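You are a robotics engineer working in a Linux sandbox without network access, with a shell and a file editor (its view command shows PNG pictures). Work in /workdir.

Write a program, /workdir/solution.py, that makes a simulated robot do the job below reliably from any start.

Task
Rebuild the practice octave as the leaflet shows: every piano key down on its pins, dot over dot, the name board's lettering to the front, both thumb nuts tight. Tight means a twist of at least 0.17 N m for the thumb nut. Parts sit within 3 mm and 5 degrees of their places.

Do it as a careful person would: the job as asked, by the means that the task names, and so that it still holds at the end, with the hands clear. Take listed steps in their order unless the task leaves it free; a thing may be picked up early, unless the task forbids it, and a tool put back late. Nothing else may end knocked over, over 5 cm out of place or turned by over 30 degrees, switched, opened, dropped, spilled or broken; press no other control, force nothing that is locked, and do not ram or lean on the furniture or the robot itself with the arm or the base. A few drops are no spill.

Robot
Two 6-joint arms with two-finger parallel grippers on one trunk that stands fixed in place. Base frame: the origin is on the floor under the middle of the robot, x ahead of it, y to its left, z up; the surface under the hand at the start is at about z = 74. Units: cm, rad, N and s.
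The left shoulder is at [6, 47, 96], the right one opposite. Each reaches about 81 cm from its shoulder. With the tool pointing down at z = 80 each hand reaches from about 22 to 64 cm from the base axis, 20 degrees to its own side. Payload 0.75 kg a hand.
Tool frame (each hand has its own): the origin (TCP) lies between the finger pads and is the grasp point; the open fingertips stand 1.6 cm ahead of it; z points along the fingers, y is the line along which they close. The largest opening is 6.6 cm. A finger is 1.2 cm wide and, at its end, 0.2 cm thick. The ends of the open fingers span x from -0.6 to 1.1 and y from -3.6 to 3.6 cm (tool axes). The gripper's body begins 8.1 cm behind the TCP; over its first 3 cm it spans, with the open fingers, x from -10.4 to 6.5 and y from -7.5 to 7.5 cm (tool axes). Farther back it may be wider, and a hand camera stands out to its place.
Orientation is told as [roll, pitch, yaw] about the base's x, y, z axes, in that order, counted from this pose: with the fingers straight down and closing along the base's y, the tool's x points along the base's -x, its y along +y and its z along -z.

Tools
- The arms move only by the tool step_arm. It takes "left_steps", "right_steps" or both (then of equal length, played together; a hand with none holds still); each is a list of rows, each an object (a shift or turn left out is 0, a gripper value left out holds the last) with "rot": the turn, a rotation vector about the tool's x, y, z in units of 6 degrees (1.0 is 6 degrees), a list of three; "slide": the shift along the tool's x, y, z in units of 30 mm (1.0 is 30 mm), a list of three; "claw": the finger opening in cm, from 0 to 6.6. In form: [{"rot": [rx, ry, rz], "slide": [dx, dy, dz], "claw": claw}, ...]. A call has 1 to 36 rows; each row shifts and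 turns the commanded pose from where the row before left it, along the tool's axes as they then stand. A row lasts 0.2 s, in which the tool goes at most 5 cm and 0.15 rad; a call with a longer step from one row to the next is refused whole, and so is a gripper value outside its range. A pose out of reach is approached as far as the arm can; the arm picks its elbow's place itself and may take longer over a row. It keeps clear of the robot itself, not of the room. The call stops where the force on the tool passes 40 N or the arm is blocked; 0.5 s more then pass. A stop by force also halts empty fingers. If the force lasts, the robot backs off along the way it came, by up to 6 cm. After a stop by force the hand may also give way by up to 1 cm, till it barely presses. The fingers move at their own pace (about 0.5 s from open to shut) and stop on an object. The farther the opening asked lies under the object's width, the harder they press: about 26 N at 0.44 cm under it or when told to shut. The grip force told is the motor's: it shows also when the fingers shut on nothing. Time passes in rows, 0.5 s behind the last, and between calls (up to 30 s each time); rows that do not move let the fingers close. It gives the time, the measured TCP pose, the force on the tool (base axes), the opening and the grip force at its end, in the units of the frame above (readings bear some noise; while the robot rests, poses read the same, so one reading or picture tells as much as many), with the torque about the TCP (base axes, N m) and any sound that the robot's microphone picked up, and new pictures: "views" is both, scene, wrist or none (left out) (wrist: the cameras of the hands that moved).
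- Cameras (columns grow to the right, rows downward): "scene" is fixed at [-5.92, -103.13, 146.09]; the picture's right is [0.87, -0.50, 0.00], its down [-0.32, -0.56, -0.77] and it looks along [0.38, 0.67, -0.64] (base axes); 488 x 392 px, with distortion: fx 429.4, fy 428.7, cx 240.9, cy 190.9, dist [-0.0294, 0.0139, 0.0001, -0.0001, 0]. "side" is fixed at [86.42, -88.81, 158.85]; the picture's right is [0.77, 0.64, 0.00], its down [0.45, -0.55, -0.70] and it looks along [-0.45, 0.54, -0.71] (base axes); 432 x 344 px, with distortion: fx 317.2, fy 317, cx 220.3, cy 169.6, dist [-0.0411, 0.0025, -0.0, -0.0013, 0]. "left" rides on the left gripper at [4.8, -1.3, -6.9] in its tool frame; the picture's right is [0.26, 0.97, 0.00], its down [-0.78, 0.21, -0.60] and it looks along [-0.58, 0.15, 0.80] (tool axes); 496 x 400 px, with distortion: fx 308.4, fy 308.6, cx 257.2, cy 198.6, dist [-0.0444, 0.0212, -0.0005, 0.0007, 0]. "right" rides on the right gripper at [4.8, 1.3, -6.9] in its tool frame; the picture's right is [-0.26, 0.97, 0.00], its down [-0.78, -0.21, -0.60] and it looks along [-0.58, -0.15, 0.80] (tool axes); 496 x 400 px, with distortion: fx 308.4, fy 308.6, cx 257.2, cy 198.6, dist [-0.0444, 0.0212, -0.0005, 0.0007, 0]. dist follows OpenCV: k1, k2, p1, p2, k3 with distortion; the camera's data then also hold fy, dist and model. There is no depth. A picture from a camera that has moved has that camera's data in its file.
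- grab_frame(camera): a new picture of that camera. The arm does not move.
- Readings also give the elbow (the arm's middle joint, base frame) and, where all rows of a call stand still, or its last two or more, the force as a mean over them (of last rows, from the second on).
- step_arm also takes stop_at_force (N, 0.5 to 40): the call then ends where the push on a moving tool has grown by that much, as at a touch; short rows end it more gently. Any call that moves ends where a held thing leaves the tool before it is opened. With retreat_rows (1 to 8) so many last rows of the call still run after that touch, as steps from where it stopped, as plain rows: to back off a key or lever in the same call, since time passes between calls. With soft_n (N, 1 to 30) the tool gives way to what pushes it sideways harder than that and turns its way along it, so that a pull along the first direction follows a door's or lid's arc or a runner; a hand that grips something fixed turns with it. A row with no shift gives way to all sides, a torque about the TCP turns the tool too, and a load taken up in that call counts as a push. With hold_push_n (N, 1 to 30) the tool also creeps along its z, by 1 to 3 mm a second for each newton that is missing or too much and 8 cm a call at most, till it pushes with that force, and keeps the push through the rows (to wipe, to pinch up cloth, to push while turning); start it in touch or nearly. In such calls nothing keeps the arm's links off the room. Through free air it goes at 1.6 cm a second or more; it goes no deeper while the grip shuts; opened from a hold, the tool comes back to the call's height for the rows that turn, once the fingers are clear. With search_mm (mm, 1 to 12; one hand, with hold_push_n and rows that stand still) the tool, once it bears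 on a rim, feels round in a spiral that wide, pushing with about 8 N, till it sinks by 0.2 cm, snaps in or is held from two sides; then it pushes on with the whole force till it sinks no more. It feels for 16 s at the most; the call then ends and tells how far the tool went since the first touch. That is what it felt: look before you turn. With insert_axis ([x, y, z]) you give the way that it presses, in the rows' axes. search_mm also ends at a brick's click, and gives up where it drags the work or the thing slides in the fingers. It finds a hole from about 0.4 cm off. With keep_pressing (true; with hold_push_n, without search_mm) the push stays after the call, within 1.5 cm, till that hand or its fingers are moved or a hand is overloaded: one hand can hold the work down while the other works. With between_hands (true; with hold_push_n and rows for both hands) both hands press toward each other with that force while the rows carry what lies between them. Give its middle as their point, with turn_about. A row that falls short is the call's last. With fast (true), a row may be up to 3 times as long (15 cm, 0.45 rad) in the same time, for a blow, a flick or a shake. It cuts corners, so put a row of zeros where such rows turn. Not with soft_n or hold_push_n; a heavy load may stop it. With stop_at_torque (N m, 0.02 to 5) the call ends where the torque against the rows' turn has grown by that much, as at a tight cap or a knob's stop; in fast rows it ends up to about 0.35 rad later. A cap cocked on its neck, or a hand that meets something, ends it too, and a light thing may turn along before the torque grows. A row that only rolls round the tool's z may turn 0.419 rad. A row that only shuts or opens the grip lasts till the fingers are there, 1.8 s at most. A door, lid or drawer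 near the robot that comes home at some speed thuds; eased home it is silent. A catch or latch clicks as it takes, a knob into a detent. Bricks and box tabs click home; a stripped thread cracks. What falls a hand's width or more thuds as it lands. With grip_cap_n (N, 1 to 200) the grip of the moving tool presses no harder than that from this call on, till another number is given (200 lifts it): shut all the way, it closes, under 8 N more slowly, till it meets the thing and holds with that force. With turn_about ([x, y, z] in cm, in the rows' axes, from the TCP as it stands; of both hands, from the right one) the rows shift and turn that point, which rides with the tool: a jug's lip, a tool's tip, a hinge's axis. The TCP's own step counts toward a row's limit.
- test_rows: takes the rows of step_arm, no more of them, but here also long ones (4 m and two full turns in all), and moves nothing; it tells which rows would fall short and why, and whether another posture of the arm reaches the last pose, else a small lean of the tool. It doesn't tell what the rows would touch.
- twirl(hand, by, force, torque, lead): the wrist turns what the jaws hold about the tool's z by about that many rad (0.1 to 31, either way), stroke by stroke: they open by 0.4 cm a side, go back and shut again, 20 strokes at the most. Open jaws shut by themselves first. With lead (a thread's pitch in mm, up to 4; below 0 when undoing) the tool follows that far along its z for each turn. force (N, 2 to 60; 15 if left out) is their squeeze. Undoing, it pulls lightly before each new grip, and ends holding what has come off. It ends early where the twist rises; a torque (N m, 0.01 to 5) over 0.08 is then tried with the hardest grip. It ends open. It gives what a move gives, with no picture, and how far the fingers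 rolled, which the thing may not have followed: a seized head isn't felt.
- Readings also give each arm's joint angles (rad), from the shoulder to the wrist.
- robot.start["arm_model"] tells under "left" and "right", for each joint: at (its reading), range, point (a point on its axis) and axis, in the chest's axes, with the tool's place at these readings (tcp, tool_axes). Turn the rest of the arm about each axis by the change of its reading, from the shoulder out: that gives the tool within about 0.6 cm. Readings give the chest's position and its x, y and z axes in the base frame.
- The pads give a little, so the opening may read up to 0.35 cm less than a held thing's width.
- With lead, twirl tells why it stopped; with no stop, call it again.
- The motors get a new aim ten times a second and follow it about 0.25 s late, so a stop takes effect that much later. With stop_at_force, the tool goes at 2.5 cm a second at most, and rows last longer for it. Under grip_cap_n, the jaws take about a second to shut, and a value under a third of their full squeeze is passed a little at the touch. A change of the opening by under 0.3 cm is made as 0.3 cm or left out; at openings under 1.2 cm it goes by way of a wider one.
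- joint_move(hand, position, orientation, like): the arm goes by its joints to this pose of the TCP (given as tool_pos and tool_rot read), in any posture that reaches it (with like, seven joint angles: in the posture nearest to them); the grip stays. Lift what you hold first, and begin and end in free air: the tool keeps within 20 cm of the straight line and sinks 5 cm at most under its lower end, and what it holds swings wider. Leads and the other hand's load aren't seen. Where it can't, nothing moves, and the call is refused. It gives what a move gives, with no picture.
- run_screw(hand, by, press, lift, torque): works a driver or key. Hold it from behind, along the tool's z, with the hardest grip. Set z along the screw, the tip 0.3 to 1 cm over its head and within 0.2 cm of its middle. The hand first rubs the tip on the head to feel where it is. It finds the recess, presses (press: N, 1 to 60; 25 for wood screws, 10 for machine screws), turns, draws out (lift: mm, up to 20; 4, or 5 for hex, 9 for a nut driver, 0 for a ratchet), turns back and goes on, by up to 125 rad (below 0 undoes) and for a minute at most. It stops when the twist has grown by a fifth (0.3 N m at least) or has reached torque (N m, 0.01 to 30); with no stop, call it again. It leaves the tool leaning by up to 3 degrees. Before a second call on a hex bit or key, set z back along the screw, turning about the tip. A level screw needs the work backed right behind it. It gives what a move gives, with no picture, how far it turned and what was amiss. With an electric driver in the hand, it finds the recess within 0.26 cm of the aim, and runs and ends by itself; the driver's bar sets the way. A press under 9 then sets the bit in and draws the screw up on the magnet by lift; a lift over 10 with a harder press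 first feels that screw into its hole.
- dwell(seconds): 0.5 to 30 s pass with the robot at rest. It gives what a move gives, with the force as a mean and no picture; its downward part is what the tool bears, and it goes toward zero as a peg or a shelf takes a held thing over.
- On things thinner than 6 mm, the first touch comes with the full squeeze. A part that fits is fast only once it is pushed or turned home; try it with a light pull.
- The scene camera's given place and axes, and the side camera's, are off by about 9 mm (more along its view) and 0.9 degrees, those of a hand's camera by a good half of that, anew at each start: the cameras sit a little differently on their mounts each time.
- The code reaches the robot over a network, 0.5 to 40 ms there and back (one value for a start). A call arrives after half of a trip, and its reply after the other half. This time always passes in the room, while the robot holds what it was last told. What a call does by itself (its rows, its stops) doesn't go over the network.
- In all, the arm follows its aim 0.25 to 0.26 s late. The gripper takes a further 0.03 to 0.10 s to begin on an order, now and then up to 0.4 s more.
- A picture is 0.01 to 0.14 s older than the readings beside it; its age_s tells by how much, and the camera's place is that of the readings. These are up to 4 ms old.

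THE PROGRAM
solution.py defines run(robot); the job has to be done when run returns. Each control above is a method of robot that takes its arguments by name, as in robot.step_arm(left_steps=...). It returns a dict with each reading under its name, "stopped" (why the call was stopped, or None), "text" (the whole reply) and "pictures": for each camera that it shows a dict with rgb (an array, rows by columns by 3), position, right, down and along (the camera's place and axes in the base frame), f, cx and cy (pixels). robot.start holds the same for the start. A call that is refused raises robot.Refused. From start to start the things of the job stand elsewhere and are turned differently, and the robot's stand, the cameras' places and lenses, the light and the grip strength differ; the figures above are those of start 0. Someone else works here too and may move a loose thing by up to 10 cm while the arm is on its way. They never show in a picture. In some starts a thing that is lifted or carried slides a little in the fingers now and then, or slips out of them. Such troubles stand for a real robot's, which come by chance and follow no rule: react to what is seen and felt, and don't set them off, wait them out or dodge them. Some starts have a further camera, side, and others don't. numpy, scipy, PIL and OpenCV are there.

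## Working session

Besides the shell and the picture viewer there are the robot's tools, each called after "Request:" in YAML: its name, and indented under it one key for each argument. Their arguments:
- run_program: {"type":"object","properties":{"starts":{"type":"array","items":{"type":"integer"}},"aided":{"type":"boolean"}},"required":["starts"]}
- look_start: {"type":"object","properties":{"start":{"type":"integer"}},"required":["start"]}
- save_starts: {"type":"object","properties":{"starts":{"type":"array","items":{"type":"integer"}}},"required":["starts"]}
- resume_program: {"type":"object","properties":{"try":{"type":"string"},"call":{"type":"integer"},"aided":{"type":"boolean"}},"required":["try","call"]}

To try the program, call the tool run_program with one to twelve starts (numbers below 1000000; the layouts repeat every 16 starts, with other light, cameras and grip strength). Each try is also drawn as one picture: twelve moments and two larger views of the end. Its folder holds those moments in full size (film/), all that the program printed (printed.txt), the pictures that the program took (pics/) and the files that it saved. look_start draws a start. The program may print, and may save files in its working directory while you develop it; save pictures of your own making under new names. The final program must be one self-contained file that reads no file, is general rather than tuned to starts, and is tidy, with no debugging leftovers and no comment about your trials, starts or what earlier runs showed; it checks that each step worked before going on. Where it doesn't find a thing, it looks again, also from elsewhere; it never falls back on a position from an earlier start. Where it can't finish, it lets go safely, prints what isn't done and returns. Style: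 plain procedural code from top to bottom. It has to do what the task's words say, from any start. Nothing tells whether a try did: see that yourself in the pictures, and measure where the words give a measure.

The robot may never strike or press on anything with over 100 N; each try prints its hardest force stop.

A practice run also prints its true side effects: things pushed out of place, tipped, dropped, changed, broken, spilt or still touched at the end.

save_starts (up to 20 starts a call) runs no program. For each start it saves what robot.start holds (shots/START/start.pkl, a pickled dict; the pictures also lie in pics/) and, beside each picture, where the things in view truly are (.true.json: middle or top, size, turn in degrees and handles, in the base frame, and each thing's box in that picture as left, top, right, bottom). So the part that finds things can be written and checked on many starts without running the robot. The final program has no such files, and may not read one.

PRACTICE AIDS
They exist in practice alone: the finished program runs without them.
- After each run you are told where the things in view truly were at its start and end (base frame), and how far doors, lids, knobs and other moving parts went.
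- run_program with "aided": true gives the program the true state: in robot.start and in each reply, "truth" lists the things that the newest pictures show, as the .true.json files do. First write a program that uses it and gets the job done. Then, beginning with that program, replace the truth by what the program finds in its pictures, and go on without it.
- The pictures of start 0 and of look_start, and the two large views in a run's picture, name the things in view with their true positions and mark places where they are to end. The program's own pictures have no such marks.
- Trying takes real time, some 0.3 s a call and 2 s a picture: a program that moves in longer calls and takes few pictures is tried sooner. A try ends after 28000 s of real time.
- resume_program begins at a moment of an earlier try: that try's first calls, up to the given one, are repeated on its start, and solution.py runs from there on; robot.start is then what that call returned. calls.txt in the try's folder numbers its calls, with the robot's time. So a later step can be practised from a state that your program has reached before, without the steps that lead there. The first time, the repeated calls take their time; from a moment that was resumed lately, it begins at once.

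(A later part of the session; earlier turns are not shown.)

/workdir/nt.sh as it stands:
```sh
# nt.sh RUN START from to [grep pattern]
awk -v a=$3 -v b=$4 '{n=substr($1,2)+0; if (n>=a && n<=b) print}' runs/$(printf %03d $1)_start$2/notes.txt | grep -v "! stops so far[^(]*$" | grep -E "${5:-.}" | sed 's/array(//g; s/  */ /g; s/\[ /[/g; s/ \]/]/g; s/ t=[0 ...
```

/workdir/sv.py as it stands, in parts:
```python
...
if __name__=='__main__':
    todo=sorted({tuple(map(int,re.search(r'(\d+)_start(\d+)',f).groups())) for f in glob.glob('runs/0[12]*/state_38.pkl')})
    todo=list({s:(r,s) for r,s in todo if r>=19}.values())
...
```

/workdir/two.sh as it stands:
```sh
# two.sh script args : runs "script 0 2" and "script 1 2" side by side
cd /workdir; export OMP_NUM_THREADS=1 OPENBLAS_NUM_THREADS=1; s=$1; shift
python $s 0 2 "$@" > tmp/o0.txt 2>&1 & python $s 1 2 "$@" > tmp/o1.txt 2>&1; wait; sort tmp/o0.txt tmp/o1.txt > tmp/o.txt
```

```bash
cd /workdir && for r in 027 028 029 030 031; do for d in runs/${r}_start*; do s=${d##*start}; W=150 ./nt.sh $((10#$r)) $s 0 9999 | awk -v tag="$r/$s" '/ == /{part=$3" "$4} /GUESSES/{g=$0; getline; print tag, part, g, "|", $2,$3,$4,$5,$8,$9,$10,$11,$12,$13}' ; done; done | grep -vE "strip|name|rail" | cut -c1-150; echo; echo big changes without guess;  for r in 028 029 030 031; do for d in runs/${r}_start*; do s=${d##*start}; W=150 ./nt.sh $((10#$r)) $s 0 9999 | awk -v tag="$r/$s" '/ == /{part=$3" "$4} /gripped/{n=0} / inspect /{n++; a=substr($8,2)+0; p=$12+0; if (n>1 && (a>0.3||a<-0.3||p>0.05||p<-0.05)) print tag, part, n, $1,$3,$8,$9,$10,$11,$12,$13}' ; done; done | grep -vE "strip|name|rail" | head -50
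```

```text
027/88 red key [91] GUESSES 25 0.26 0.47 | inspect 0.58 0.57 133.0 [-0.17 -0.029 0.915 0.003 0.19 0.006]
027/88 thumb nut [861] GUESSES 25 0.29 0.5 | inspect 0.62 0.65 101.0 [-0.136 -0.067 -0.232 -0.075 0.13 -0.]
027/89 green key [154] GUESSES 25 0.35 0.35 | inspect 0.35 0.37 113.0 [-0.01 -0. 0.008 0. 0.001 -0.001]
027/93 cheek block [548] GUESSES 25 0.35 0.35 | inspect 0.35 0.34 160.0 [0.04 0.021 -0.037 -0. -0.001 -0.001]
027/95 black key [418] GUESSES 25 0.42 0.42 | inspect 0.42 0.38 120.0 [-0.016 0.018 0.038 -0. 0.003 -0.002]
028/101 cheek block [639] GUESSES 25 0.33 0.33 | inspect 0.33 0.33 105.0 [0.049 0. -0.09 0. -0.004 -0.003]
028/101 cheek block [669] GUESSES 25 0.47 0.47 | inspect 0.47 0.46 113.0 [0.105 -0.013 -0.079 0.002 -0.003 -0.]
028/102 cheek block [527] GUESSES 25 0.09 0.38 | inspect 0.48 0.54 108.0 [-0.593 0.361 -0.037 -0. 0.007 -0.006]
028/103 black key [374] GUESSES 25 0.53 0.53 | inspect 0.53 0.51 90.0 [0.018 -0.006 -0.043 0.002 -0.001 -0.001]
028/103 cheek block [473] GUESSES 25 0.36 0.36 | inspect 0.36 0.3 137.0 [-0.001 0.015 -0.009 -0.001 -0.004 0.001]
028/103 cheek block [489] GUESSES 25 0.45 0.45 | inspect 0.45 0.33 110.0 [-0.011 -0.012 0.006 0.001 0.004 -0.003]
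028/103 cheek block [499] GUESSES 25 0.37 0.37 | inspect 0.37 0.38 107.0 [-0.117 0.004 -0.091 -0. -0.002 -0.002]
028/109 green key [211] GUESSES 25 0.43 0.43 | inspect 0.43 0.42 134.0 [-0.155 -0.011 -0.144 0. -0.006 -0.001]
028/109 cheek block [505] GUESSES 29 0.09 0.09 | inspect 0.15 0.13 118.0 [-0.039 -0.03 -0.091 0.001 0.006 0.002]
028/112 black key [311] GUESSES 25 0.51 0.51 | inspect 0.51 0.48 89.0 [0.018 -0.014 -0.067 0.002 0.001 -0.]
028/112 black key [347] GUESSES 25 0.51 0.51 | inspect 0.51 0.49 88.0 [0.021 -0.007 -0.054 0.001 -0.003 -0.001]
028/112 black key [366] GUESSES 25 0.49 0.49 | inspect 0.49 0.46 98.0 [0.003 -0.008 -0.009 0.001 0. -0.]
028/99 black key [383] GUESSES 25 0.48 0.48 | inspect 0.48 0.47 93.0 [0.024 -0.009 -0.057 0.001 -0.004 -0.001]
028/99 black key [420] GUESSES 25 0.42 0.42 | inspect 0.42 0.41 96.0 [0.027 -0.013 -0.062 0.002 -0.005 0.001]
029/105 cheek block [549] GUESSES 25 0.34 0.34 | inspect 0.34 0.25 135.0 [0.027 0.003 -0.01 -0.001 0.003 0.]
029/107 black key [372] GUESSES 25 0.42 0.42 | inspect 0.42 0.41 139.0 [0.037 -0.009 -0.056 0.001 -0.004 -0.]
029/108 blue key [270] GUESSES 25 0.44 0.44 | inspect 0.44 0.45 100.0 [0.014 -0.019 -0.044 0.003 -0.001 -0.001]
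029/108 purple key [313] GUESSES 25 0.39 0.39 | inspect 0.39 0.4 105.0 [0.005 -0.02 -0.033 0.001 0.003 -0.002]
029/108 black key [420] GUESSES 25 0.29 0.29 | inspect 0.29 0.23 94.0 [-0.007 -0.004 0.003 0.001 -0. -0.]
029/111 green key [157] GUESSES 25 0.41 0.41 | inspect 0.41 0.38 152.0 [-0.018 0.012 0.047 -0.002 -0.006 -0.001]
029/111 blue key [221] GUESSES 25 0.41 0.41 | inspect 0.41 0.39 152.0 [-0.023 0.013 0.095 -0.003 -0.006 0.]
029/111 black key [383] GUESSES 25 0.37 0.37 | inspect 0.37 0.33 173.0 [0.047 0.005 -0.013 0.001 -0.006 0.002]
029/114 pink key [411] GUESSES 25 0.31 0.31 | inspect 0.31 0.05 120.0 [-0.001 -0.011 0.013 0. 0.006 -0.]
029/116 green key [188] GUESSES 25 0.53 0.53 | inspect 0.53 0.55 98.0 [0.022 -0.037 -0.273 -0.002 -0.016 0.008]
029/116 cheek block [515] GUESSES 25 0.44 0.44 | inspect 0.44 0.19 120.0 [0.063 -0.033 -0.001 0. -0.002 -0.001]
030/120 black key [434] GUESSES 25 0.42 0.42 | inspect 0.42 0.37 126.0 [0.04 -0.012 -0.073 0.002 -0.006 0.]
030/121 black key [396] GUESSES 25 0.51 0.51 | inspect 0.51 0.52 121.0 [0.003 -0.004 -0.015 -0.003 -0. 0.001]
030/121 cheek block [516] GUESSES 25 0.35 0.35 | inspect 0.35 0.34 112.0 [-0.023 -0.002 -0.112 0. 0.005 -0.]
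030/122 black key [426] GUESSES 25 0.49 0.49 | inspect 0.49 0.47 90.0 [0.014 -0.001 -0.03 0. -0.002 -0.001]
030/122 black key [464] GUESSES 25 0.5 0.5 | inspect 0.5 0.51 126.0 [-0.21 0.042 0.193 -0.002 0.041 -0.002]
030/122 cheek block [549] GUESSES 25 0.31 0.31 | inspect 0.31 0.19 148.0 [0.049 0.005 -0.043 0.001 0.011 -0.002]
030/123 black key [389] GUESSES 25 0.42 0.42 | inspect 0.42 0.37 167.0 [0.051 -0.003 -0.018 0.001 -0.012 0.002]
030/125 teal key [223] GUESSES 25 0.49 0.49 | inspect 0.49 0.49 107.0 [0. 0.003 0.013 -0.003 -0.003 0.001]
030/125 purple key [308] GUESSES 5 0.18 0.38 | inspect 0.48 0.29 102.0 [-0.004 0.678 0.094 0.002 0.022 -0.127]
030/125 purple key [327] GUESSES 5 0.33 0.43 | inspect 0.54 0.2 101.0 [0.065 0.655 0.126 0.003 0.043 -0.127]
030/125 cheek block [588] GUESSES 29 0.22 0.22 | inspect 0.22 0.23 122.0 [0.029 0.025 0.1 0.001 0.013 -0.001]
030/128 black key [337] GUESSES 25 0.5 0.5 | inspect 0.5 0.46 87.0 [0.018 -0.014 -0.079 0.002 0.002 -0.001]
030/128 black key [373] GUESSES 25 0.51 0.51 | inspect 0.51 0.48 87.0 [0.025 -0.008 -0.041 0.001 -0.006 -0.002]
030/128 black key [393] GUESSES 25 0.44 0.44 | inspect 0.44 0.39 86.0 [0.024 -0.017 -0.067 0.002 -0.002 -0.001]
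030/128 black key [447] GUESSES 25 0.22 0.27 | inspect 0.34 0.22 134.0 [-0.151 0.332 -0.106 -0.001 -0.009 -0.152]
030/128 black key [480] GUESSES 25 0.23 0.35 | inspect 0.44 0.24 114.0 [-1.992 0.006 -0.078 0.002 -0. -0.003]
030/128 black key [491] GUESSES 25 0.11 0.29 | inspect 0.36 0.33 202.0 [1.962 0.004 -0.385 0.003 -0.042 -0.005]
030/128 black key [530] GUESSES 25 0.48 0.48 | inspect 0.48 0.45 84.0 [0.014 -0.003 -0.015 0.001 -0.005 -0.002]
030/128 thumb nut [807] GUESSES 25 0.42 0.42 | inspect 0.42 0.38 107.0 [0.031 0.003 -0.172 -0. 0.001 -0.]
031/131 black key [401] GUESSES 25 0.41 0.41 | inspect 0.41 0.36 112.0 [0.013 -0.002 -0.01 0.002 -0.003 0.001]
031/131 black key [420] GUESSES 5 0.3 0.42 | inspect 0.52 0.42 182.0 [-0.289 -0.006 0.005 0.002 0.072 -0.008]
031/133 black key [445] GUESSES 25 0.45 0.45 | inspect 0.45 0.45 112.0 [0.008 -0.005 -0.024 0.001 -0.002 -0.001]
031/134 black key [451] GUESSES 25 0.43 0.43 | inspect 0.43 0.42 81.0 [0.002 0.003 -0.348 0.002 -0.006 -0.]
031/134 cheek block [619] GUESSES 25 0.18 0.31 | inspect 0.39 0.28 116.0 [0.55 -0. -0.039 -0.001 0.014 -0.142]
031/135 black key [421] GUESSES 25 0.5 0.5 | inspect 0.5 0.51 83.0 [-0.005 -0.007 0.011 0.001 0.002 0.001]
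031/136 cheek block [531] GUESSES 25 0.39 0.39 | inspect 0.39 0.37 145.0 [-0.023 -0.006 -0.018 0.001 -0.002 0.]
031/138 black key [443] GUESSES 25 0.51 0.51 | inspect 0.51 0.49 88.0 [0.021 -0.014 -0.044 0.002 -0.004 -0.]
031/139 black key [364] GUESSES 25 0.54 0.54 | inspect 0.54 0.53 109.0 [0.017 -0.01 -0.043 0.002 -0.002 -0.002]
031/139 black key [383] GUESSES 25 0.48 0.48 | inspect 0.48 0.43 124.0 [0.006 -0. 0.004 0.002 -0.003 0.002]
031/140 thumb nut [724] GUESSES 25 0.4 0.4 | inspect 0.4 0.49 106.0 [0.007 0.022 -0.244 0. -0. -0.]
031/141 green key [217] GUESSES 25 0.47 0.47 | inspect 0.47 0.14 117.0 [0.015 0.018 -0.048 0.004 0.01 -0.]
031/141 cheek block [577] GUESSES 29 0.21 0.25 | inspect 0.32 0.26 116.0 [-0.081 -0.004 0.638 0.003 0.024 0.003]
031/141 cheek block [594] GUESSES 25 0.41 0.41 | inspect 0.41 0.22 103.0 [-0.02 -0.007 0.005 0.001 -0.003 -0.003]

big changes without guess
028/102 cheek block 2 [527] 0.48 [-0.593 0.361 -0.037 -0. 0.007 -0.006]
028/112 cheek block 5 [493] 0.49 [-0.417 0.122 0.368 -0.007 0.018 -0.009]
029/115 green key 5 [163] 0.49 [0.019 -0. 0.219 0.001 0.06 -0.002]
030/123 yellow key 5 [126] 0.6 [-0.032 -0.034 0.233 -0.001 0.058 0.006]
030/128 black key 2 [480] 0.44 [-1.992 0.006 -0.078 0.002 -0. -0.003]
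031/134 cheek block 2 [619] 0.39 [0.55 -0. -0.039 -0.001 0.014 -0.142]
031/135 orange key 2 [95] 0.58 [-0.017 -0.031 -0.302 0.009 -0.051 0.004]
031/139 black key 4 [325] 0.6 [-0.044 -0.027 0.133 0.002 0.051 0.008]
031/140 purple key 5 [293] 0.53 [-0.057 -0.09 0.347 0.002 0.084 0.013]
031/140 black key 4 [392] 0.44 [-0.05 0.017 0.114 -0.001 0.06 -0.006]
```

```bash
cd /workdir && sed -n 330,520p src/j_hold.py; W=150 ./nt.sh 31 131 535 560
```

```text
    spots, costs = free_spots(bench, part, not side, arm.opening)
    costs += 0.01 * np.linalg.norm(spots[:, :2, 3] - part.pose[:2, 3], axis=1) + 0.1 * (1 - spots[:, :2, 0] @ part.pose[:2, 0])
    spots = [*([plan.relay] if plan else []), *spots[np.argsort(costs)] @ rest]
    spot = next((spot for spot in spots if has_room(bench, arm, part, spot, hold, 1.2, 3, 0.8)), None)
    if spot is None:
        raise Setback(f"there is no room for the {part.name}")
    make_way(bench, arm)
    travel(bench, arm, shifted(spot, Z * 3) @ inverse(part.grip))
    inspect(bench, arm)
    for height in (1.5, 0.7, 0.0):
        if bearing(bench, arm) < TOUCH:
            move(bench, arm, shifted(spot, Z * height) @ inverse(part.grip), pace=0.2, free=height > 0)
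    note("set down", gap(spot, part.pose), bearing(bench, arm))
    let_go(bench, arm, 1.2)
    if side:
        lose(part)
    else:
        part.pose = flat_pose(*part.pose[:2, 3], spot[2, 3], yaw_of(part.pose))
    back_off(bench, arm)


def meeting(giver, taker):
    """A pose in mid-air for the part that one hand holds, and a hold in which the other can take it by the next side."""
    own, options = inverse(giver.held.grip), []
    for side in (1, 3) if giver.hold.side == 2 else (0,):
        for hold in holds(giver.held, side):
            tips, bodies = (apply(hold.tool, point)[0] - apply(own, point)[0] for point in (Z * TIP, -Z * 9.5))
            if hold.roll or abs(hold.pitch) > 0.35 or abs(tips) < 3.5 or bodies * np.sign(tips) < 6.4:
                continue
            up = -own[:3, 2] - hold.tool[:3, 2]
            level = pose(matrix=turn(X * np.arctan2(up[1], up[2]))) @ pose(-(own[:3, 3] + hold.tool[:3, 3]) / 2)
            poses = np.array([flat_pose(40, 0, 95, yaw) @ level for yaw in np.arange(24) * np.pi / 12])
            tools = ((giver, poses @ own), (taker, poses @ hold.tool), (taker, poses @ hold.tool @ pose(-Z * 7)))
            ease = np.min([np.minimum(spare_reach(arm, a), -20 * arm.sign * a[:, 1, 2]) for arm, a in tools], axis=0)
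            options += [(hold.cost - 0.1 * ease[n], poses[n], hold) for n in np.flatnonzero(ease > 4)]
    if not options:
        raise Setback(f"the hands cannot turn the {giver.held.name} over")
    return min(options, key=lambda option: option[0])[1:]


def set_upright(bench, part):
    """Passes a part that lay on its side or its back from hand to hand till it is upright, and sets it down."""
    while part.holder.hold.side and part.kind != "nut":
        giver, taker = part.holder, other_arm(bench, part.holder)
        a, hold = meeting(giver, taker)
        note("meeting", giver.side, yaw_of(a), hold.side, hold.tool[0, 3], hold.pitch)
        make_way(bench, giver)
        travel(bench, giver, a @ inverse(part.grip))
        inspect(bench, giver)
        take_over(bench, taker, part, hold)
    set_down(bench, part.holder)
    if part.kind in BARS:
        lose(part)


def hook_pose(arm, behind, away):
    """The tool's pose with the fingertips behind a flat part's far face, leaning no more than the reach requires."""
    hooks = [hand_pose(np.r_[behind[:2], TABLE + 0.6] + away * (1.0 + 1.8 * lean), np.arctan2(away[1], away[0]), -lean)
             @ pose((-0.3, 0, -TIP)) for lean in np.arange(0.1, 0.85, 0.1)]
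    return max(hooks, key=lambda hook: min(spare_reach(arm, [hook, shifted(hook, Z * 2.5)]).min(), 2))


def draw_near(bench, part):
    """Hooks the open fingers behind a flat part that lies too far off and draws it nearer; tells whether that could be done."""
    arm, middle = nearest_arm(bench, part.pose[:3, 3]), apply(part.pose, (part.form.low + part.form.high) / 2)
    away = turn(Z * yaw_of(part.pose)) @ Y
    away *= np.sign(away @ (middle - arm.shoulder))
    behind = middle + away * part.width / 2
    hook = hook_pose(arm, behind, away)
    hand = apply(hook, hand_points(6.6))
    moving = np.vstack([apply(part.pose, part_points(part)), hand])
    pulls = [way * next((length for length in range(1, 11) if clearance(bench, moving + way * (length + 1.8), [part]) < 0.6), 11)
             for way in (turn(Z * angle) @ -away for angle in (0, 0.2, -0.2, 0.4, -0.4))]
    pull = min(pulls, key=lambda pull: pull @ away)
    note("draw near", part.name, arm.side, pull, spare_reach(arm, hook), clearance(bench, hand))
    if (top_of(part) > TABLE + 1.9 or norm(pull) < 1.5 or norm((middle - arm.shoulder)[:2]) < 57
            or spare_reach(arm, hook)[0] < -0.3 or clearance(bench, hand, [part]) < 0.2):
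        return False
    make_way(bench, arm)
    travel(bench, arm, drawn_in(arm, shifted(hook, Z * 5 - away * 3)), claw=6.6)
    sight(bench, arm, part)
    arrive(bench, arm, shifted(hook, Z * 2.5), 0.3)
    arrive(bench, arm, hook, 0.2, pace=0.3)
    end = hook_pose(arm, behind + pull - away * 0.8, away)
    move(bench, arm, end, pace=0.2, free=False)
    move(bench, arm, drawn_in(arm, shifted(end, away * 0.7), 0.1), drawn_in(arm, shifted(end, Z * 4 + away * 0.7), 1.5), pace=0.4)
    part.pose = shifted(part.pose, pull)
    lose(part)
    return True


def lay_aside(bench, part, plan):
    """Takes a part out of the way; tells whether the plan allowed that."""
    if plan is None or plan.relay is None:
        return False
    take(bench, plan.arm, part, plan.hold)
    set_down(bench, plan.arm, plan)
    return True


def obstacles(bench, part, plan):
    """The loose parts that keep the hands from a much better hold on this one than the plan has."""
    def with_only(*kept):
        return Record(**{**vars(bench), "things": [thing for thing in bench.things if thing in kept or thing not in others]})

    others = [other for other in loose_parts(bench) if other is not part]
    picks = [pick for side in sides_up(part) if part.kind != "nut" for pick in picking_ways(with_only(), part, side, 0.9)]
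    pick = min(picks, key=lambda pick: pick.cost, default=None)
    if pick is None or (plan and plan.cost < pick.cost + 3.5):
        return []
    return [other for other in others if not has_room(with_only(other), pick.arm, part, part.pose, pick.hold, 0.9, 1, -9)]


def make_room(bench, others):
    """Lays one of these loose parts elsewhere; tells whether that could be done."""
    return any(lay_aside(bench, other, make_plan(bench, other, True)) for other in dict.fromkeys(others) if other in loose_parts(bench))


def in_the_way(bench, shift):
    """The loose parts that the frame would come too near if it were shifted."""
    outline = footprint(bench.frame.form, shifted(bench.frame.pose, shift), 1.2)
    return [part for part in loose_parts(bench) if cv2.intersectConvexConvex(outline, footprint(part.form, part.pose))[0] > 0]


def within_reach(bench, shift, spare):
    """Whether the hands could get at all open places, with so much reach to spare, if the frame were shifted about so."""
    before = bench.frame.pose
    for error in (-0.4, 0.4) if shift.any() else (0,):
        place_frame(bench, shifted(before, shift + X * error))
        reached = all(next(fitting_ways(bench, part, spare), None) for part in reversed(bench.parts) if not part.base)
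        place_frame(bench, before)
        if not reached:
            return False
    return True


def frame_shift(bench):
    """The least shift of the frame with which the hands can get at its places well; it stays near where it stood."""
    back = (bench.home - bench.frame.pose)[:3, 3] * [1, 1, 0]
    shifts = [back + (x, y, 0) for x in np.arange(-3.5, 3.6, 0.5) for y in np.arange(-3, 3.1) if np.hypot(x, y) < 3.7]
    shifts = sorted((shift for shift in shifts if norm(shift) > 0.8), key=lambda shift: norm(shift) + len(in_the_way(bench, shift)))
    for spare in (2.2, 1.5, 0.9, 0.5):
        if within_reach(bench, np.zeros(3), max(spare - 0.8, 0.3)):
            break
        for shift in shifts:
            if within_reach(bench, shift, spare):
                return shift
    return np.zeros(3)


def clear_way(bench, shift):
    """Lays the parts elsewhere that the frame would run into."""
    before = bench.frame.pose
    for part in in_the_way(bench, shift):
        place_frame(bench, shifted(before, shift))
        plan = make_plan(bench, part, True)
        place_frame(bench, before)
        lay_aside(bench, part, plan)


def shift_frame(bench, shift):
    """Takes the frame by the rail in its middle and draws it along the table."""
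    handle = make_part("frame", "handle", bar_solids(18.6, 0.9, KEY_BED - BOARD, "board"))
    handle.pose = bench.frame.pose @ flat_pose(BALANCE_X, 0, BOARD, np.pi / 2)
    ways = ((arm, hold) for hold in holds(handle) for arm in bench.arms if not hold.roll
            and has_room(bench, arm, handle, handle.pose, hold, 1.5, 3, 1.5)
            and spare_reach(arm, shifted(handle.pose, shift) @ hold.tool)[0] > 1.5)
    arm, hold = next(ways, (None, None))
    note("frame shift", shift, arm and arm.side, arm and hold.pitch)
    if arm is None:
        raise Setback("the hands cannot get at the frame")
    make_way(bench, arm)
    travel(bench, arm, drawn_in(arm, handle.pose @ hold.tool @ pose(-Z * 4)), claw=2.4)
    check_frame(bench, look(bench, arm, {})[bench.frame])
    arrive(bench, arm, handle.pose @ hold.tool @ pose(-Z * 1.5), 0.2)
    close_on(bench, arm, handle, hold, 2.4)
    gripped = arm.pose
    move(bench, arm, shifted(gripped, shift), pace=0.1, free=False)
    short = (shift - (arm.pose - gripped)[:3, 3]) * [1, 1, 0]
    if 0.2 < norm(short) < 1.5:
        move(bench, arm, shifted(gripped, shift + short), pace=0.1, free=False)
    note("dragged", short, gap(gripped, arm.pose), bench.reply[arm.side + "_contact_force"])
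    place_frame(bench, shifted(bench.frame.pose, (arm.pose - gripped)[:3, 3] * [1, 1, 0]))
    move(bench, arm, arm.pose, free=False)
    set_fingers(bench, arm, 2.4)
    back_off(bench, arm)
    seek_frame(bench)
[535] sight front strip left 0.38 0.38 191.0 [-0.045 0.053 -0. -0. 0. -0.006] [-0.002 0. -0.043 0. -0. -0.]
[537] gripped 0.97 [0.142 0.011 0.029 -0.001 0. 0.001]
[539] inspect 0.44 0.45 176.0 0.0 0.0 [0.002 -0.033 0.006 -0.005 -0. 0.004] [-0.008 0.013 -0.241 0.001 0.001 -0.001]
[542] GUESSES 5 0.17 0.3
[542] inspect 0.38 0.0 183.0 0.42 196.0 [0.359 0.123 -0.626 0.003 -0.15 -0.003] [-0.091 -0.024 -0.161 0. 0.001 -0.002]
[544] ! left hand out of reach, approached as far as the arm can: row 3 (row 3: the arm would meet the robot's body; short by 0.3 cm and 0.017 rad)
[544] set down [0.027 -0.106 1.351 -0.002 0.036 -0.002] 4.3
[546] ! left hand out of reach, approached as far as the arm can: row 1 (row 1: the arm would meet the robot's body; short by 3.1 cm and 0.035 rad)
[546] checkpoint 263 MB
[546] == front strip right 0.0 0 0 False
[549] sight front strip right 0.42 0.43 143.0 [0.629 0.016 -0. 0. -0. -0.003] [0.043 -0.042 0.033 -0. -0. -0.001]
[551] sight front strip right 0.46 0.38 183.0 [-0.098 0.075 -0. -0. 0. 0.001] [-0.002 0.023 -0.119 -0. -0. -0.001]
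[553] gripped 0.97 [0.058 -0.063 0.098 0.002 0.001 -0.001]
[555] inspect 0.61 0.0 88.0 0.52 267.0 [-0. -0.03 -0.023 0.004 -0.001 0.003] [0.075 -0.008 0.079 -0.001 0.002 -0.004]
[558] inspect 0.25 0.0 88.0 0.53 945.0 [-0. -0.003 -0.002 -0.001 0. 0.001] [-0.022 -0.128 -0.054 -0.002 -0.002 -0.004]
[559] helper 0.57 0.42 73.0 0.6 1024.0 [-0.126 -0.019 0.168 0.001 -0.005 -0.002] [0.071 0.039 -0.011 -0. 0. 0.001]
```

```bash
cd /workdir && cat src/h_room.py src/d_arm.py
```

```text
# ---------------------------------------------------------------- room for the hands

LEAFLET_LEAN = 0.25


def lattice(first, second, counts):
    """Points that fill the solid between two rectangles, each given as (xs, ys, z)."""
    u, v, w = (share.ravel() for share in np.meshgrid(*(np.linspace(0, 1, count) for count in counts)))
    ends = [np.c_[xs[0] + u * (xs[1] - xs[0]), ys[0] + v * (ys[1] - ys[0]), np.full(len(u), z)] for xs, ys, z in (first, second)]
    return ends[0] + w[:, None] * (ends[1] - ends[0])


def block(xs, ys, zs, counts):
    return lattice((xs, ys, zs[0]), (xs, ys, zs[1]), counts)


FINGER_POINTS = np.vstack([lattice(((-0.2, 0.8), (0, 0.16), 1.63), ((-1.35, 1.43), (0.32, 1.6), -1.55), (5, 2, 8)),
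                           lattice(((-1.5, 1.5), (0.36, 1.8), -2.0), ((-2.5, 2.1), (0.6, 3.0), -4.4), (5, 3, 4)),
                           block((-3.2, 3.25), (0.55, 3.1), (-5.2, -7.5), (5, 2, 2))])
BODY_POINTS = np.vstack([block((-2.5, 2.5), (-7.5, 7.5), (-8, -11), (3, 9, 2)), block((-10.4, -4), (-2.2, 2.2), (-8, -12), (4, 3, 2)),
                         block((3, 6.5), (-2.6, 2.6), (-6, -9), (3, 3, 2)), block((-3, 3), (-3, 3), (-13, -22), (2, 2, 4))])
HAND_BALLS = np.array([(0, 0, -0.5, 2.5), (0, 3.5, -5, 3.5), (0, -3.5, -5, 3.5), (0, 5, -9.5, 3.2), (0, -5, -9.5, 3.2),
                       (-7.5, 0, -10, 3.6), (4, 0, -7.5, 3.2), (0, 0, -11, 4.5), (0, 0, -16, 4.5)])


def hand_points(opening):
    finger = FINGER_POINTS + Y * opening / 2
    return np.vstack([finger, finger * [1, -1, 1], BODY_POINTS])


def clearance(bench, points, ignored=()):
    """About how far the points are from the nearest thing; below zero inside one."""
    least = 3.0
    for thing in bench.things:
        if thing.pose is not None and thing not in ignored:
            own = apply(inverse(thing.pose), points)
            own = own[((own > thing.form.low - least) & (own < thing.form.high + least)).all(1)]
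            if len(own):
                corners = thing.form.corners
                close = ((corners.max(1) > own.min(0) - least) & (corners.min(1) < own.max(0) + least)).all(1)
                planes = thing.form.planes[close]
                least = (planes[..., :3] @ own.T + planes[..., 3:]).max(1).min(initial=least)
    upright = points - LEAFLET_LEAN * (points[:, 2:] - TABLE) * X
    return min(least, bench.backdrop[cells_at(upright)].min() - 0.5)


def map_table(bench, shots):
    """Notes which map cells are table, and how far each is from the large things behind the parts, such as the leaflet."""
    table = make_maps(shots, [(TABLE, "table")], bench.things)[0] > 0.45
    bench.worktop = cv2.morphologyEx(table.astype(np.uint8), cv2.MORPH_CLOSE, np.ones((15, 15)))
    large = cv2.morphologyEx((~table & (MAP_XS > 57)[:, None]).astype(np.uint8), cv2.MORPH_OPEN, np.ones((35, 35)))
    bench.backdrop = cv2.distanceTransform(1 - large, cv2.DIST_L2, 5) * CELL


def arm_balls(arm, a):
    """Middles and radii of balls that together hold the arm when its tool has the pose a."""
    q = joints_for(arm, a)[0]
    elbow = arm.shoulder + UPPER_ARM * turn(Z * q[0]) @ turn(Y * (q[1] + ELBOW_LEAN)) @ Z
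    forearm = np.linspace(elbow, apply(a, -Z * HAND), 7)
    return np.vstack([apply(a, HAND_BALLS[:, :3]), forearm]), np.r_[HAND_BALLS[:, 3], [4.5] * 7]


def arm_gap(bench, arm, a):
    """How near the arm comes to the other one when its tool has the pose a."""
    other = other_arm(bench, arm)
    fixed, radii = arm_balls(other, other.pose)
    return (np.linalg.norm(arm_balls(arm, a)[0][:, None] - fixed, axis=2) - radii - radii[:, None]).min()


def room_at(bench, arm, poses, opening):
    """The room that the hand and what it holds have in each of these poses."""
    points = hand_points(opening)
    if arm.held:
        points = np.vstack([points, apply(arm.held.grip, part_points(arm.held))])
    return np.array([min(arm_gap(bench, arm, a) - 1.5, clearance(bench, apply(a, points), [arm.held])) for a in poses])


def drawn_in(arm, a, spare=0.4):
    """The pose, moved toward the shoulder as far as the reach requires."""
    wrist = wrists(arm, a[None])[0]
    level = np.sqrt(max((REACH - spare) ** 2 - wrist[2] ** 2, 1))
    return shifted(a, -wrist * [1, 1, 0] * max(1 - level / norm(wrist[:2]), 0))


def ways_to(arm, target):
    """Lists of stations from where the hand is to the target, the low and short ones first."""
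    hub = arm.shoulder + [28, -arm.sign * 18, 0]
    for aside in (0 * X, 3 * X, -3 * X, 3 * Y, -3 * Y):
        start = drawn_in(arm, shifted(arm.pose, aside), 0.1)
        for height, by_hub in ((0, False), (84, False), (87, False), (90, False), (94, False), (92, True), (100, True)):
            ends = [drawn_in(arm, shifted(a, Z * max(height - a[2, 3], 0))) for a in (start, target)]
            middle = route(arm, ends)
            middle = pose((*hub[:2], height), middle[len(middle) // 2][:3, :3])
            stations = ((start, aside.any()), (ends[0], height > start[2, 3]), (middle, by_hub), (ends[1], height > target[2, 3]))
            yield [a for a, needed in stations if needed] + [target]


def travel(bench, arm, target, claw=None):
    """Takes the hand to a pose above the work, on the lowest way that leaves it room, and a load more room."""
    arm.trim = np.eye(4)
    read_arms(bench, bench.reply)
    ends, best = np.array([arm.pose, target]), (-np.inf, -np.inf, None)
    opening = arm.opening if claw is None else max(claw, arm.opening)
    at_ends = room_at(bench, arm, ends, opening)
    for number, stations in enumerate(ways_to(arm, target)):
        if best[1] >= 0 or (number == 7 and best[0] >= 0):
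            break
        path = route(arm, [arm.pose, *stations], 0.5)
        if spare_reach(arm, path, 0.13).min() > -0.6:
            room, away = room_at(bench, arm, path, opening), np.linalg.norm(path[:, None, :2, 3] - ends[:, :2, 3], axis=2)
            wanted = np.minimum((at_ends - 0.1 * np.abs(at_ends) - 0.1 + 0.25 * away).min(1), 2.5 if arm.held else 1.2)
            lack = min((room - np.minimum(wanted, 0.3)).min(), 0)
            best = max(best, (lack, (room - wanted).min(), stations), key=lambda item: item[:2])
    if best[0] < 0:
        raise Setback("there is no free way for the hand")
    if not move(bench, arm, *best[2], claw=claw):
        raise Setback("the hand met something on its way")


def make_way(bench, arm):
    """Parks the other arm at its own side."""
    other = other_arm(bench, arm)
    rest = hand_pose((30, other.sign * 52, 99), -other.sign * 0.2)
    if norm(other.pose[:3, 3] - rest[:3, 3]) > 12:
        travel(bench, other, rest)


def snap(bench, arm):
    play(bench, arm, [{}], views="wrist")
    return take_shot(bench, arm)


def trim_by(bench, shot):
    """Corrects the arm's pose by what was learnt from its newest shot."""
    shot.arm.trim = camera_pose(shot) @ inverse(camera_pose(shot) @ inverse(twist(shot.slack)))
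    read_arms(bench, bench.reply)
    bench.shot = shot


def look(bench, arm, spreads, slack=CAMERA_SPREAD):
    """Takes a picture and fits the camera and the things named in spreads to it."""
    shot = snap(bench, arm)
    matches = refine([shot], bench.things, spreads, MEDIUM, slack=slack)
    trim_by(bench, shot)
    return matches


def behind_shelf(point, eye):
    """Whether the shelf's edge hides a point before it, or nearly, from an eye above the shelf."""
    return eye[0] < SHELF_EDGE < point[0] and np.interp(SHELF_EDGE, (eye[0], point[0]), (eye[2], point[2] - 2)) < SHELF


def viewpoint(bench, arm, point, yaw, distance=22.0, slant=0.35):
    """A tool pose within reach from which the camera sees the point: as near as may be to this heading and slant."""
    sight = arm.mount[:3, :3] @ np.array([0, -0.17, 1]) / np.hypot(0.17, 1)
    choices = []
    for turned, tilt, farther in itertools.product((0, 0.4, -0.4, 0.8, -0.8, 1.3, -1.3), (0, 0.2, 0.4, 0.6), (0, 5, 10, 16)):
        a = hand_pose((0, 0, 0), yaw + turned, 0.45 - slant - tilt)
        a[:3, 3] = point - a[:3, :3] @ (arm.mount[:3, 3] + sight * (distance + farther))
        choices.append((abs(turned) + 2 * tilt + farther / 12 + 1.5 * behind_shelf(point, apply(a, arm.mount[:3, 3])), a))
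    for cost, a in sorted(choices, key=lambda choice: choice[0]):
        if spare_reach(arm, a)[0] > 0.5 and a[2, 3] > 82 and room_at(bench, arm, [a], 6.6)[0] > 2:
            return a
    return None


def view(bench, arm, point, yaw, **wishes):
    """A list with one shot of the point, or with none where it cannot be seen."""
    a = viewpoint(bench, arm, point, yaw, **wishes)
    if a is None:
        return []
    make_way(bench, arm)
    travel(bench, arm, a, claw=None if arm.held else 6.6)
    return [snap(bench, arm)]


def heading(arm, point):
    return np.arctan2(point[1] - arm.shoulder[1], point[0] - arm.shoulder[0])


def nearest_arm(bench, point):
    return min(bench.arms, key=lambda arm: norm(point - arm.shoulder))


# ---------------------------------------------------------------- the arms

UPPER_ARM, FOREARM, HAND, ELBOW_LEAN = 30.594, 30.0, 20.0, 0.1974
REACH = UPPER_ARM + FOREARM - 0.15
JOINT_LOW = np.array([-2.0, -1.2, 0.0, -2.2, 0.0, -3.0])
JOINT_HIGH = np.array([2.0, 1.185, 2.9, 2.2, 2.15, 3.0])
FRICTION = np.array([0.0026, 0.005, 0.0068, 0.0018, 0.0026, 0.0024])
TOUCH = 4.0  # N; friction alone shows less than this upward


def tool_poses(arm, q):
    """Tool poses for rows of six joint angles."""
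    upper, fore = q[:, 1] + ELBOW_LEAN, q[:, 1] + q[:, 2]
    out = UPPER_ARM * np.sin(upper) + FOREARM * np.sin(fore)
    wrist = np.c_[out * np.cos(q[:, 0]), out * np.sin(q[:, 0]), UPPER_ARM * np.cos(upper) + FOREARM * np.cos(fore)]
    poses = np.tile(np.eye(4), (len(q), 1, 1))
    poses[:, :3, :3] = (Rotation.from_euler("ZY", np.c_[q[:, 0], fore]) * Rotation.from_euler("ZYZ", q[:, 3:])).as_matrix()
    poses[:, :3, 3] = arm.shoulder + wrist + HAND * poses[:, :3, 2]
    return poses


def wrists(arm, poses):
    return poses[:, :3, 3] - HAND * poses[:, :3, 2] - arm.shoulder


def joints_for(arm, poses):
    """Joint angles for these tool poses; a wrist that is too far out is drawn in."""
    poses = np.reshape(poses, (-1, 4, 4))
    wrist = wrists(arm, poses)
    span = np.clip(np.linalg.norm(wrist, axis=1), 1.0, UPPER_ARM + FOREARM - 0.01)
    line = np.arctan2(np.hypot(wrist[:, 0], wrist[:, 1]), wrist[:, 2])
    upper = line - np.arccos((span ** 2 + UPPER_ARM ** 2 - FOREARM ** 2) / (2 * span * UPPER_ARM))
    fore = line + np.arccos((span ** 2 + FOREARM ** 2 - UPPER_ARM ** 2) / (2 * span * FOREARM))
    heading = np.arctan2(wrist[:, 1], wrist[:, 0])
    rest = Rotation.from_euler("ZY", np.c_[heading, fore]).inv().as_matrix() @ poses[:, :3, :3]
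    return np.c_[heading, upper - ELBOW_LEAN, fore - upper + ELBOW_LEAN, np.arctan2(rest[:, 1, 2], rest[:, 0, 2]),
                 np.arccos(np.clip(rest[:, 2, 2], -1, 1)), np.arctan2(rest[:, 2, 1], -rest[:, 2, 0])]


def spare_reach(arm, poses, bend=0.25):
    """How many cm each pose lies inside the arm's reach; below zero where a joint cannot take it or the wrist is bent less."""
    poses = np.reshape(poses, (-1, 4, 4))
    q = joints_for(arm, poses) - arm.offsets
    room = np.minimum(q - JOINT_LOW - bend * np.eye(6)[4], JOINT_HIGH - q).min(1)
    return np.minimum(REACH - np.linalg.norm(wrists(arm, poses), axis=1), 40 * room)


def hand_pose(position, yaw=0.0, pitch=0.0, roll=0.0):
    return pose(position, Rotation.from_euler("xyz", [roll, pitch, yaw]).as_matrix() @ DOWN)


def lean_and_yaw(arm, a):
    """A tool pose as a lean from straight down and a yaw, the latter counted as the wrist is wound."""
    axis = np.cross(-Z, a[:3, 2])
    lean = axis / max(norm(axis), 1e-9) * np.arctan2(norm(axis), -a[2, 2])
    upright = turn(-lean) @ a[:3, :3] @ DOWN
    q = joints_for(arm, a)[0]
    wound = q[0] - q[5] - q[3] * np.cos(q[4])
    return lean, wound + (np.arctan2(upright[1, 0], upright[0, 0]) - wound + np.pi) % (2 * np.pi) - np.pi


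def route(arm, stations, pace=1.0):
    """Poses, one a row, on straight lines through the stations."""
    poses = []
    for a, b in zip(stations, stations[1:]):
        (lean, yaw), (next_lean, next_yaw) = lean_and_yaw(arm, a), lean_and_yaw(arm, b)
        angle = np.hypot(norm(next_lean - lean), next_yaw - yaw)
        count = int(max(norm(b[:3, 3] - a[:3, 3]) / 3.6, angle / 0.115) / pace) + 1
        for share in np.arange(1, count + 1) / count:
            matrix = turn(lean + share * (next_lean - lean)) @ turn(Z * (yaw + share * (next_yaw - yaw))) @ DOWN
            poses.append(pose(a[:3, 3] + share * (b[:3, 3] - a[:3, 3]), matrix))
    return np.array(poses)


def sag(q):
    """How far the arm's own weight draws each joint past its aim."""
    fore = q[:, 1] + q[:, 2]
    hand = np.sin(fore) * np.cos(q[:, 4]) + np.cos(fore) * np.sin(q[:, 4]) * np.cos(q[:, 3])
    levers = np.c_[np.sin(q[:, 1] + ELBOW_LEAN), np.sin(fore), hand]
    return levers @ np.array([[0, 0.0163, 0, 0, 0, 0], [0, 0.0149, 0.0063, 0, 0, 0], [0, 0.0044, 0.0065, 0, 0, 0]])


def make_arm(reply, side):
    """offsets are the errors of the joints' readings; trim is what the last picture added to them."""
    shoulder = np.add(reply["chest position"], reply["arm_model"][side]["point"][1])
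    return Record(side=side, sign=1 if side == "left" else -1, shoulder=shoulder, offsets=np.zeros(6), trim=np.eye(4),
                  aim=None, mount=None, held=None, hold=None, sweeps=0)


def other_arm(bench, arm):
    return bench.arms[bench.arms[0] is arm]


def read_arms(bench, reply):
    """Takes in the readings of a reply; arm.pose is where the tool truly is, as far as is known."""
    bench.reply = reply
    for arm in bench.arms:
        roll, pitch, yaw = reply[arm.side + "_tool_rot"]
        arm.read = hand_pose(reply[arm.side + "_tool_pos"], yaw, pitch, roll)
        arm.joints = joints_for(arm, arm.read)[0]
        arm.pose = arm.trim @ tool_poses(arm, arm.joints[None] + arm.offsets)[0]
        arm.opening = max(reply[arm.side + "_grip_width"], 0.0)
        if arm.aim is None:
            arm.aim = tool_poses(arm, arm.joints - sag(arm.joints[None]))[0]
        if arm.held:
            arm.held.pose = arm.pose @ arm.held.grip


def rows_to(arm, aims):
    """Rows that take the commanded pose through the aims."""
    rows = []
    for aim in aims:
        whole = untwist(inverse(arm.aim) @ aim)
        for left in range(int(max(norm(whole[:3]) / 4.9, norm(whole[3:]) / 0.147)) + 1, 0, -1):
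            step = untwist(inverse(arm.aim) @ aim) / left
            rows.append({"slide": (step[:3] / 3).tolist(), "rot": (step[3:] / np.radians(6)).tolist()})
            arm.aim = arm.aim @ twist(step)
    return rows


def play(bench, arm, rows, **options):
    """Plays rows; tells whether they ran to their end."""
    for first in range(0, len(rows), 36):
        try:
            read_arms(bench, bench.robot.step_arm(**{arm.side + "_steps": rows[first:first + 36]}, **options))
        except bench.robot.Refused as refusal:
            arm.aim = arm.read
            raise Setback(f"the robot refused a move: {refusal}")
        if bench.reply["stopped"]:
            arm.aim = arm.read
        check_grips(bench)
        if bench.reply["stopped"]:
            return False
    return True


def check_grips(bench):
    for arm in bench.arms:
        part = arm.held
        if part and arm.opening < 0.45 * part.width:
            arm.held = part.holder = None
            lose(part)
            raise Setback(f"the {part.name} slipped out of the hand")


def bearing(bench, arm):
    """How hard the hand bears down on something."""
    return bench.reply[arm.side + "_contact_force"][2]


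def move(bench, arm, *stations, claw=None, pace=1.0, free=True, **options):
    """Moves through true tool poses and tells whether nothing stopped it.

    Each joint is led by its sag and its friction, and the latter is taken back at the end. After a move
    through free air, what is left of the error corrects the idea of where the commanded pose lies.
    """
    path = inverse(arm.trim) @ np.array([arm.pose, *route(arm, [arm.pose, *stations], pace)])
    q = joints_for(arm, path) - arm.offsets
    droop = sag(q[1:])
    friction = FRICTION + 0.63 * np.abs(droop) * (np.arange(6) == 1)
    led = q[1:] - droop + friction * np.clip(np.diff(q, axis=0) / 0.001, -1, 1)
    rows = rows_to(arm, tool_poses(arm, np.vstack([led, led[-1], led[-1], q[-1] - droop[-1]])))
    if claw is not None:
        rows[0]["claw"] = claw
    ended = play(bench, arm, rows, **options)
    if ended and free and bearing(bench, arm) < TOUCH:
        error = gap(tool_poses(arm, q[-1:])[0], arm.read)
        size = np.abs(error / np.repeat([0.2, 0.006], 3)).max()
        arm.aim = nudged(arm.aim, error * (1 - 0.7 / max(size, 1)))
    return ended


def arrive(bench, arm, target, within=0.08, **options):
    """Moves to a pose in free air, and again till it is met; tells how far off it stays."""
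    touches = 0
    for _ in range(4):
        ended = move(bench, arm, target, **options)
        touches += max(bearing(bench, arm) // TOUCH, 0)
        if not ended or touches > 1:
            raise Setback("the hand met something")
        error = gap(target, arm.pose)
        miss = max(norm(error[:2]), abs(error[2]) / 2.2, 12 * norm(error[3:]))
        if miss < within:
            break
    return miss


def set_fingers(bench, arm, opening):
    play(bench, arm, [{"claw": float(np.clip(opening, 0, 6.6))}])
```

```bash
cd /workdir && cat src/b_parts.py | sed -n 1,60p; cat ed.py; cat t_wide.py; cat tmp/loc_base.txt | awk '{c+=($4!="[]")} END{print NR, c}'; grep -v "\[\] " tmp/loc_base.txt | cut -c1-150
```

```text
# ---------------------------------------------------------------- the octave: x to the back, y to the left, z up

TABLE = 74.0
SHELF, SHELF_UNDERSIDE, SHELF_EDGE = 83.3, 77.3, 18.3
SHADE = 0.13  # the lowest edge of a thing is lost in its own shadow
BOARD = 1.7
KEY_BED = BOARD + 1.15
BALANCE_X = 15.2
WHITE_KEYS = {"red": 0.49, "orange": 0.0, "yellow": -0.49, "green": 0.49, "teal": 0.165, "blue": -0.165,
              "purple": -0.49, "pink": 0.0}  # dot colour: how far the tail lies off the head's middle
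KEY_PITCH = 2.35
WHITE_YS = (3.5 - np.arange(8)) * KEY_PITCH
BLACK_YS = (7.285, 4.465, 0.335, -2.35, -5.037)
SIDE_Y = 10.74
STUD_X, STUD_FOOT, STUD_TOP = 21.0, BOARD + 3.9, BOARD + 6.03


def frame_solids():
    solids = [box((-1.37, 26.5), (-11.89, 11.89), (SHADE, BOARD), "board"),
              box((14.75, 15.65), (-9.33, 9.33), (BOARD, KEY_BED), "board"),
              box((23.25, 25.55), (-9.42, 9.42), (BOARD, BOARD + 1.03), "board"),
              box((23.27, 25.53), (-9.4, 9.4), (BOARD + 1.03, BOARD + 1.05), "felt")]
    for (colour, tail), y in zip(WHITE_KEYS.items(), WHITE_YS):
        solids.append(rod(1.0, y, 0.8, (BOARD - 0.02, BOARD + 0.005), colour, 16))
    fronts = [(3.0, y, 0.7, y + tail) for tail, y in zip(WHITE_KEYS.values(), WHITE_YS)]
    for x, y, felt, tail_y in fronts + [(6.8, y, 0.6, y) for y in BLACK_YS]:
        solids += [rod(x, y, felt, (BOARD, BOARD + 0.08), "felt", 16),
                   rod(x, y, 0.17, (BOARD + 0.08, BOARD + 1.45), "steel"),
                   rod(BALANCE_X, tail_y, 0.177, (KEY_BED, BOARD + 3.75), "steel")]
    for side in (1, -1):
        post = (side * 9.57, side * 11.91)
        solids += [rod(x, side * SIDE_Y, 0.3, (BOARD, BOARD + 0.91), "board") for x in (2.8, 9.8)]
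        solids += [rod(-0.8, side * 8.0, 0.2, (BOARD, BOARD + 0.65), "steel"),
                   box((12.13, 14.27), post, (BOARD, BOARD + 3.2), "mahogany"),
                   box((12.13, 12.61), post, (BOARD + 3.2, BOARD + 5.78), "mahogany"),
                   box((13.79, 14.27), post, (BOARD + 3.2, BOARD + 5.78), "mahogany"),
                   box((12.61, 13.79), (side * 11.22, post[1]), (BOARD + 3.2, BOARD + 5.78), "mahogany"),
                   box((19.82, 22.17), post, (BOARD, STUD_FOOT), "mahogany"),
                   rod(STUD_X, side * SIDE_Y, 0.27, (STUD_FOOT, STUD_TOP), "brass")]
    return solids


def mark(x, y, radius, z, paint):
    return rod(x, y, radius, (z - 0.02, z + 0.005), paint, 16 if radius > 0.5 else 12)


def slot(x, y, z):
    return solid(mark(0, 0, 0.22, z, "hole").points * [1.33, 0.98, 1] + [x, y, 0], "hole")


def white_key_solids(colour):
    y = WHITE_KEYS[colour]
    head = (-1.12, 1.12)
    tail = head if colour == "pink" else (y - 0.635, y + 0.635)
    return [box((-13, -8.48), head, (SHADE, 1.79), "wood"), box((-8.48, 13), tail, (SHADE, 1.79), "wood"),
            box((-13, -8.48), head, (1.79, 1.8), "white"), box((-8.48, -0.21), tail, (1.79, 1.8), "white"),
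            mark(-11.17, 0, 0.79, 1.8, colour), slot(BALANCE_X - 13, y, 1.79)]

def sub(path, old, new, count=1):
    s=open(path).read(); assert old in s, (path, old); open(path,'w').write(s.replace(old,new,count))
def between(path, a, b, new):
    s=open(path).read(); i=s.index(a); j=s.index(b,i) if b else len(s); open(path,'w').write(s[:i]+new+s[j:])
# wide best_pose on cached surveys: python t_wide.py K N name:part ...
from sv import *
jobs=sys.argv[3:] or [f'{n}:{(5*i)%20}' for i,n in enumerate(names())]
for job in jobs[int(sys.argv[1])::int(sys.argv[2])]:
    name,k=job.split(':'); bench,shots=get(name); p=bench.parts[int(k)]; true=p.pose; p.pose=None
    shots=[s for s in shots if s.n not in (17,19,21,34,36,38)]; t=time.process_time()
    score,a=best_pose(bench,shots,p,patch(*WORKTOP)); d=norm((a-true)[:3,3]) if a is not None else 99
    print(name,p.name,'ok' if d<1.5 and score>.15 else 'BAD',round(score,2),round(d,1),true[:2,3].round(),__import__('resource').getrusage(0).ru_maxrss//1024,'MB',round(time.process_time()-t),flush=True)
64 22
19_32 L 0 ['purple key:None', 'name board:10.1'] 24
19_34 L 2 ['name board:10.1'] 24
19_35 L 3 ['name board:10.1'] 20
20_40 L 8 ['name board:10.2'] 18
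20_44 L 12 ['orange key:None', 'name board:10.0'] 33
21_50 L 2 ['name board:10.0'] 30
21_56 L 8 ['name board:10.3'] 22
22_72 L 8 ['name board:10.3'] 20
22_79 L 15 ['green key:None'] 21
24_80 L 0 ['green key:None', 'purple key:None', 'name board:10.1'] 34
24_82 L 2 ['name board:10.0'] 20
24_83 L 3 ['name board:10.1'] 19
27_88 L 8 ['name board:10.3'] 18
27_92 L 12 ['green key:None', 'name board:10.0'] 37
27_96 L 0 ['name board:10.1'] 22
28_101 L 5 ['cheek block:None'] 59
28_112 L 0 ['name board:10.1'] 19
28_99 L 3 ['name board:10.1'] 25
29_104 L 8 ['name board:10.3'] 17
29_108 L 12 ['teal key:None', 'black key:None', 'name board:10.0'] 27
29_114 L 2 ['red key:None', 'pink key:None', 'name board:10.1', 'thumb nut:None', 'thumb nut:None'] 33
29_115 L 3 ['name board:10.1'] 20
```

```bash
cd /workdir && sed -i "s#runs/0\[12\]\*/state_38.pkl#runs/03*/state_38.pkl#" sv.py && time bash two.sh sv.py; cat tmp/o.txt | cut -c1-160; ls tmp/sv | wc -l; grep -n "PAINTS = " -A8 src/a_geo.py
```

```text
64
90:PAINTS = {  # of faces that look up
91-    "table": (86, 118, 95), "board": (182, 170, 113), "wood": (195, 198, 135), "white": (220, 263, 245),
92-    "black": (62, 70, 65), "mahogany": (101, 80, 67), "felt": (74, 107, 83), "steel": (195, 185, 135),
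93-    "brass": (143, 136, 74), "hole": (62, 60, 42), "finger": (58, 62, 60), "shelf": (72, 82, 82),
94-    "crimson": (120, 48, 60),
95-    "red": (202, 88, 79), "orange": (222, 159, 79), "yellow": (221, 252, 88), "green": (80, 179, 93),
96-    "teal": (72, 190, 187), "blue": (74, 121, 224), "purple": (121, 91, 181), "pink": (222, 175, 210),
97-}
98-PAINT = {name: number for number, name in enumerate(PAINTS)}
99:LOG_PAINTS = np.log(np.array(list(PAINTS.values())) + 15.0)
100-
101-
102-def solid(points, paint, traced=True):
103-    """A convex solid; only the edges of traced solids are sought in pictures."""
104-    return Record(points=np.array(points, float), paint=PAINT[paint], traced=traced)
105-
106-
107-def box(xs, ys, zs, paint, traced=True):
real	0m0.629s
user	0m0.937s
sys	0m0.155s
```

```bash
cd /workdir && ls runs/031_start136/ | head -20; ls runs/030_start120 | tr '\n' ' ' | cut -c1-600; cat st.py
```

```text
calls.txt
film
film.png
log.pk
looks.pk
notes.txt
pics
printed.txt
solution.py
state_0.pkl
state_103.pkl
state_1067.pkl
state_1167.pkl
state_1176.pkl
state_125.pkl
state_130.pkl
state_156.pkl
state_180.pkl
state_204.pkl
state_226.pkl
calls.txt film film.png log.pk looks.pk notes.txt pics printed.txt solution.py state_0.pkl state_135.pkl state_159.pkl state_182.pkl state_205.pkl state_221.pkl state_246.pkl state_270.pkl state_286.pkl state_312.pkl state_335.pkl state_351.pkl state_371.pkl state_387.pkl state_407.pkl state_423.pkl state_44.pkl state_443.pkl state_464.pkl state_483.pkl state_490.pkl state_516.pkl state_547.pkl state_570.pkl state_599.pkl state_607.pkl state_61.pkl state_648.pkl state_685.pkl state_709.pkl state_725.pkl state_805.pkl state_84.pkl state_888.pkl state_897.pkl state_94.pkl 
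# bench from a checkpoint: load_state(run,start,n)
from dev import *
import dev, lg
def load_state(run,start,n):
    state=pickle.load(open(f'{lg.rundir(run,start)}/state_{n}.pkl','rb')); s,L=lg.calls(run,start)
    bench=Record(robot=None,arms=[Record(**a,held=None) for a in state['arms']],parts=make_parts(),frame=make_part("frame","fixed",frame_solids()),platform=make_platform(),backdrop=state['backdrop'].astype(float),worktop=state.get('worktop',np.ones(state['backdrop'].shape,np.uint8)),doubt=None,least_match=.15,upset=False,home=state['home'])
    bench.things=[bench.frame,bench.platform,*bench.parts]
    for t,d in zip(bench.things,state['things']):
        d.pop('place'); t.base=bench.frame if d.pop('fitted') else None; vars(t).update(d)
    for a,k in zip(bench.arms,state['held']):
        if k is not None: a.held=bench.things[k]; a.held.holder=a
    read_arms(bench,([e['r'] for e in L if e['n']==n] or [s])[0]); return bench
def load_shots(bench,run,start,lo,hi):
    out=[]
    for k in lg.looks(run,start):
        if lo<=k['n']<=hi:
            s=Record(**k['shot']); s.arm=[a for a in bench.arms if a.side==k['shot']['arm']['side']][0]; s.fingers=finger_mask(s.opening); s.slack=np.zeros(6); out.append(s)
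    return out
def show_shots(bench,shots,scale=.9,cols=4,extra=()):
    ims=[]
    for s in shots:
        im=shot_overlay(s,bench.things+list(extra),2); cv2.putText(im,str(getattr(s,'n','')),(5,35),0,1.2,(0,255,255),2); ims.append(im)
    mont(ims,'/workdir/tmp/a.png',scale/2,cols)
```

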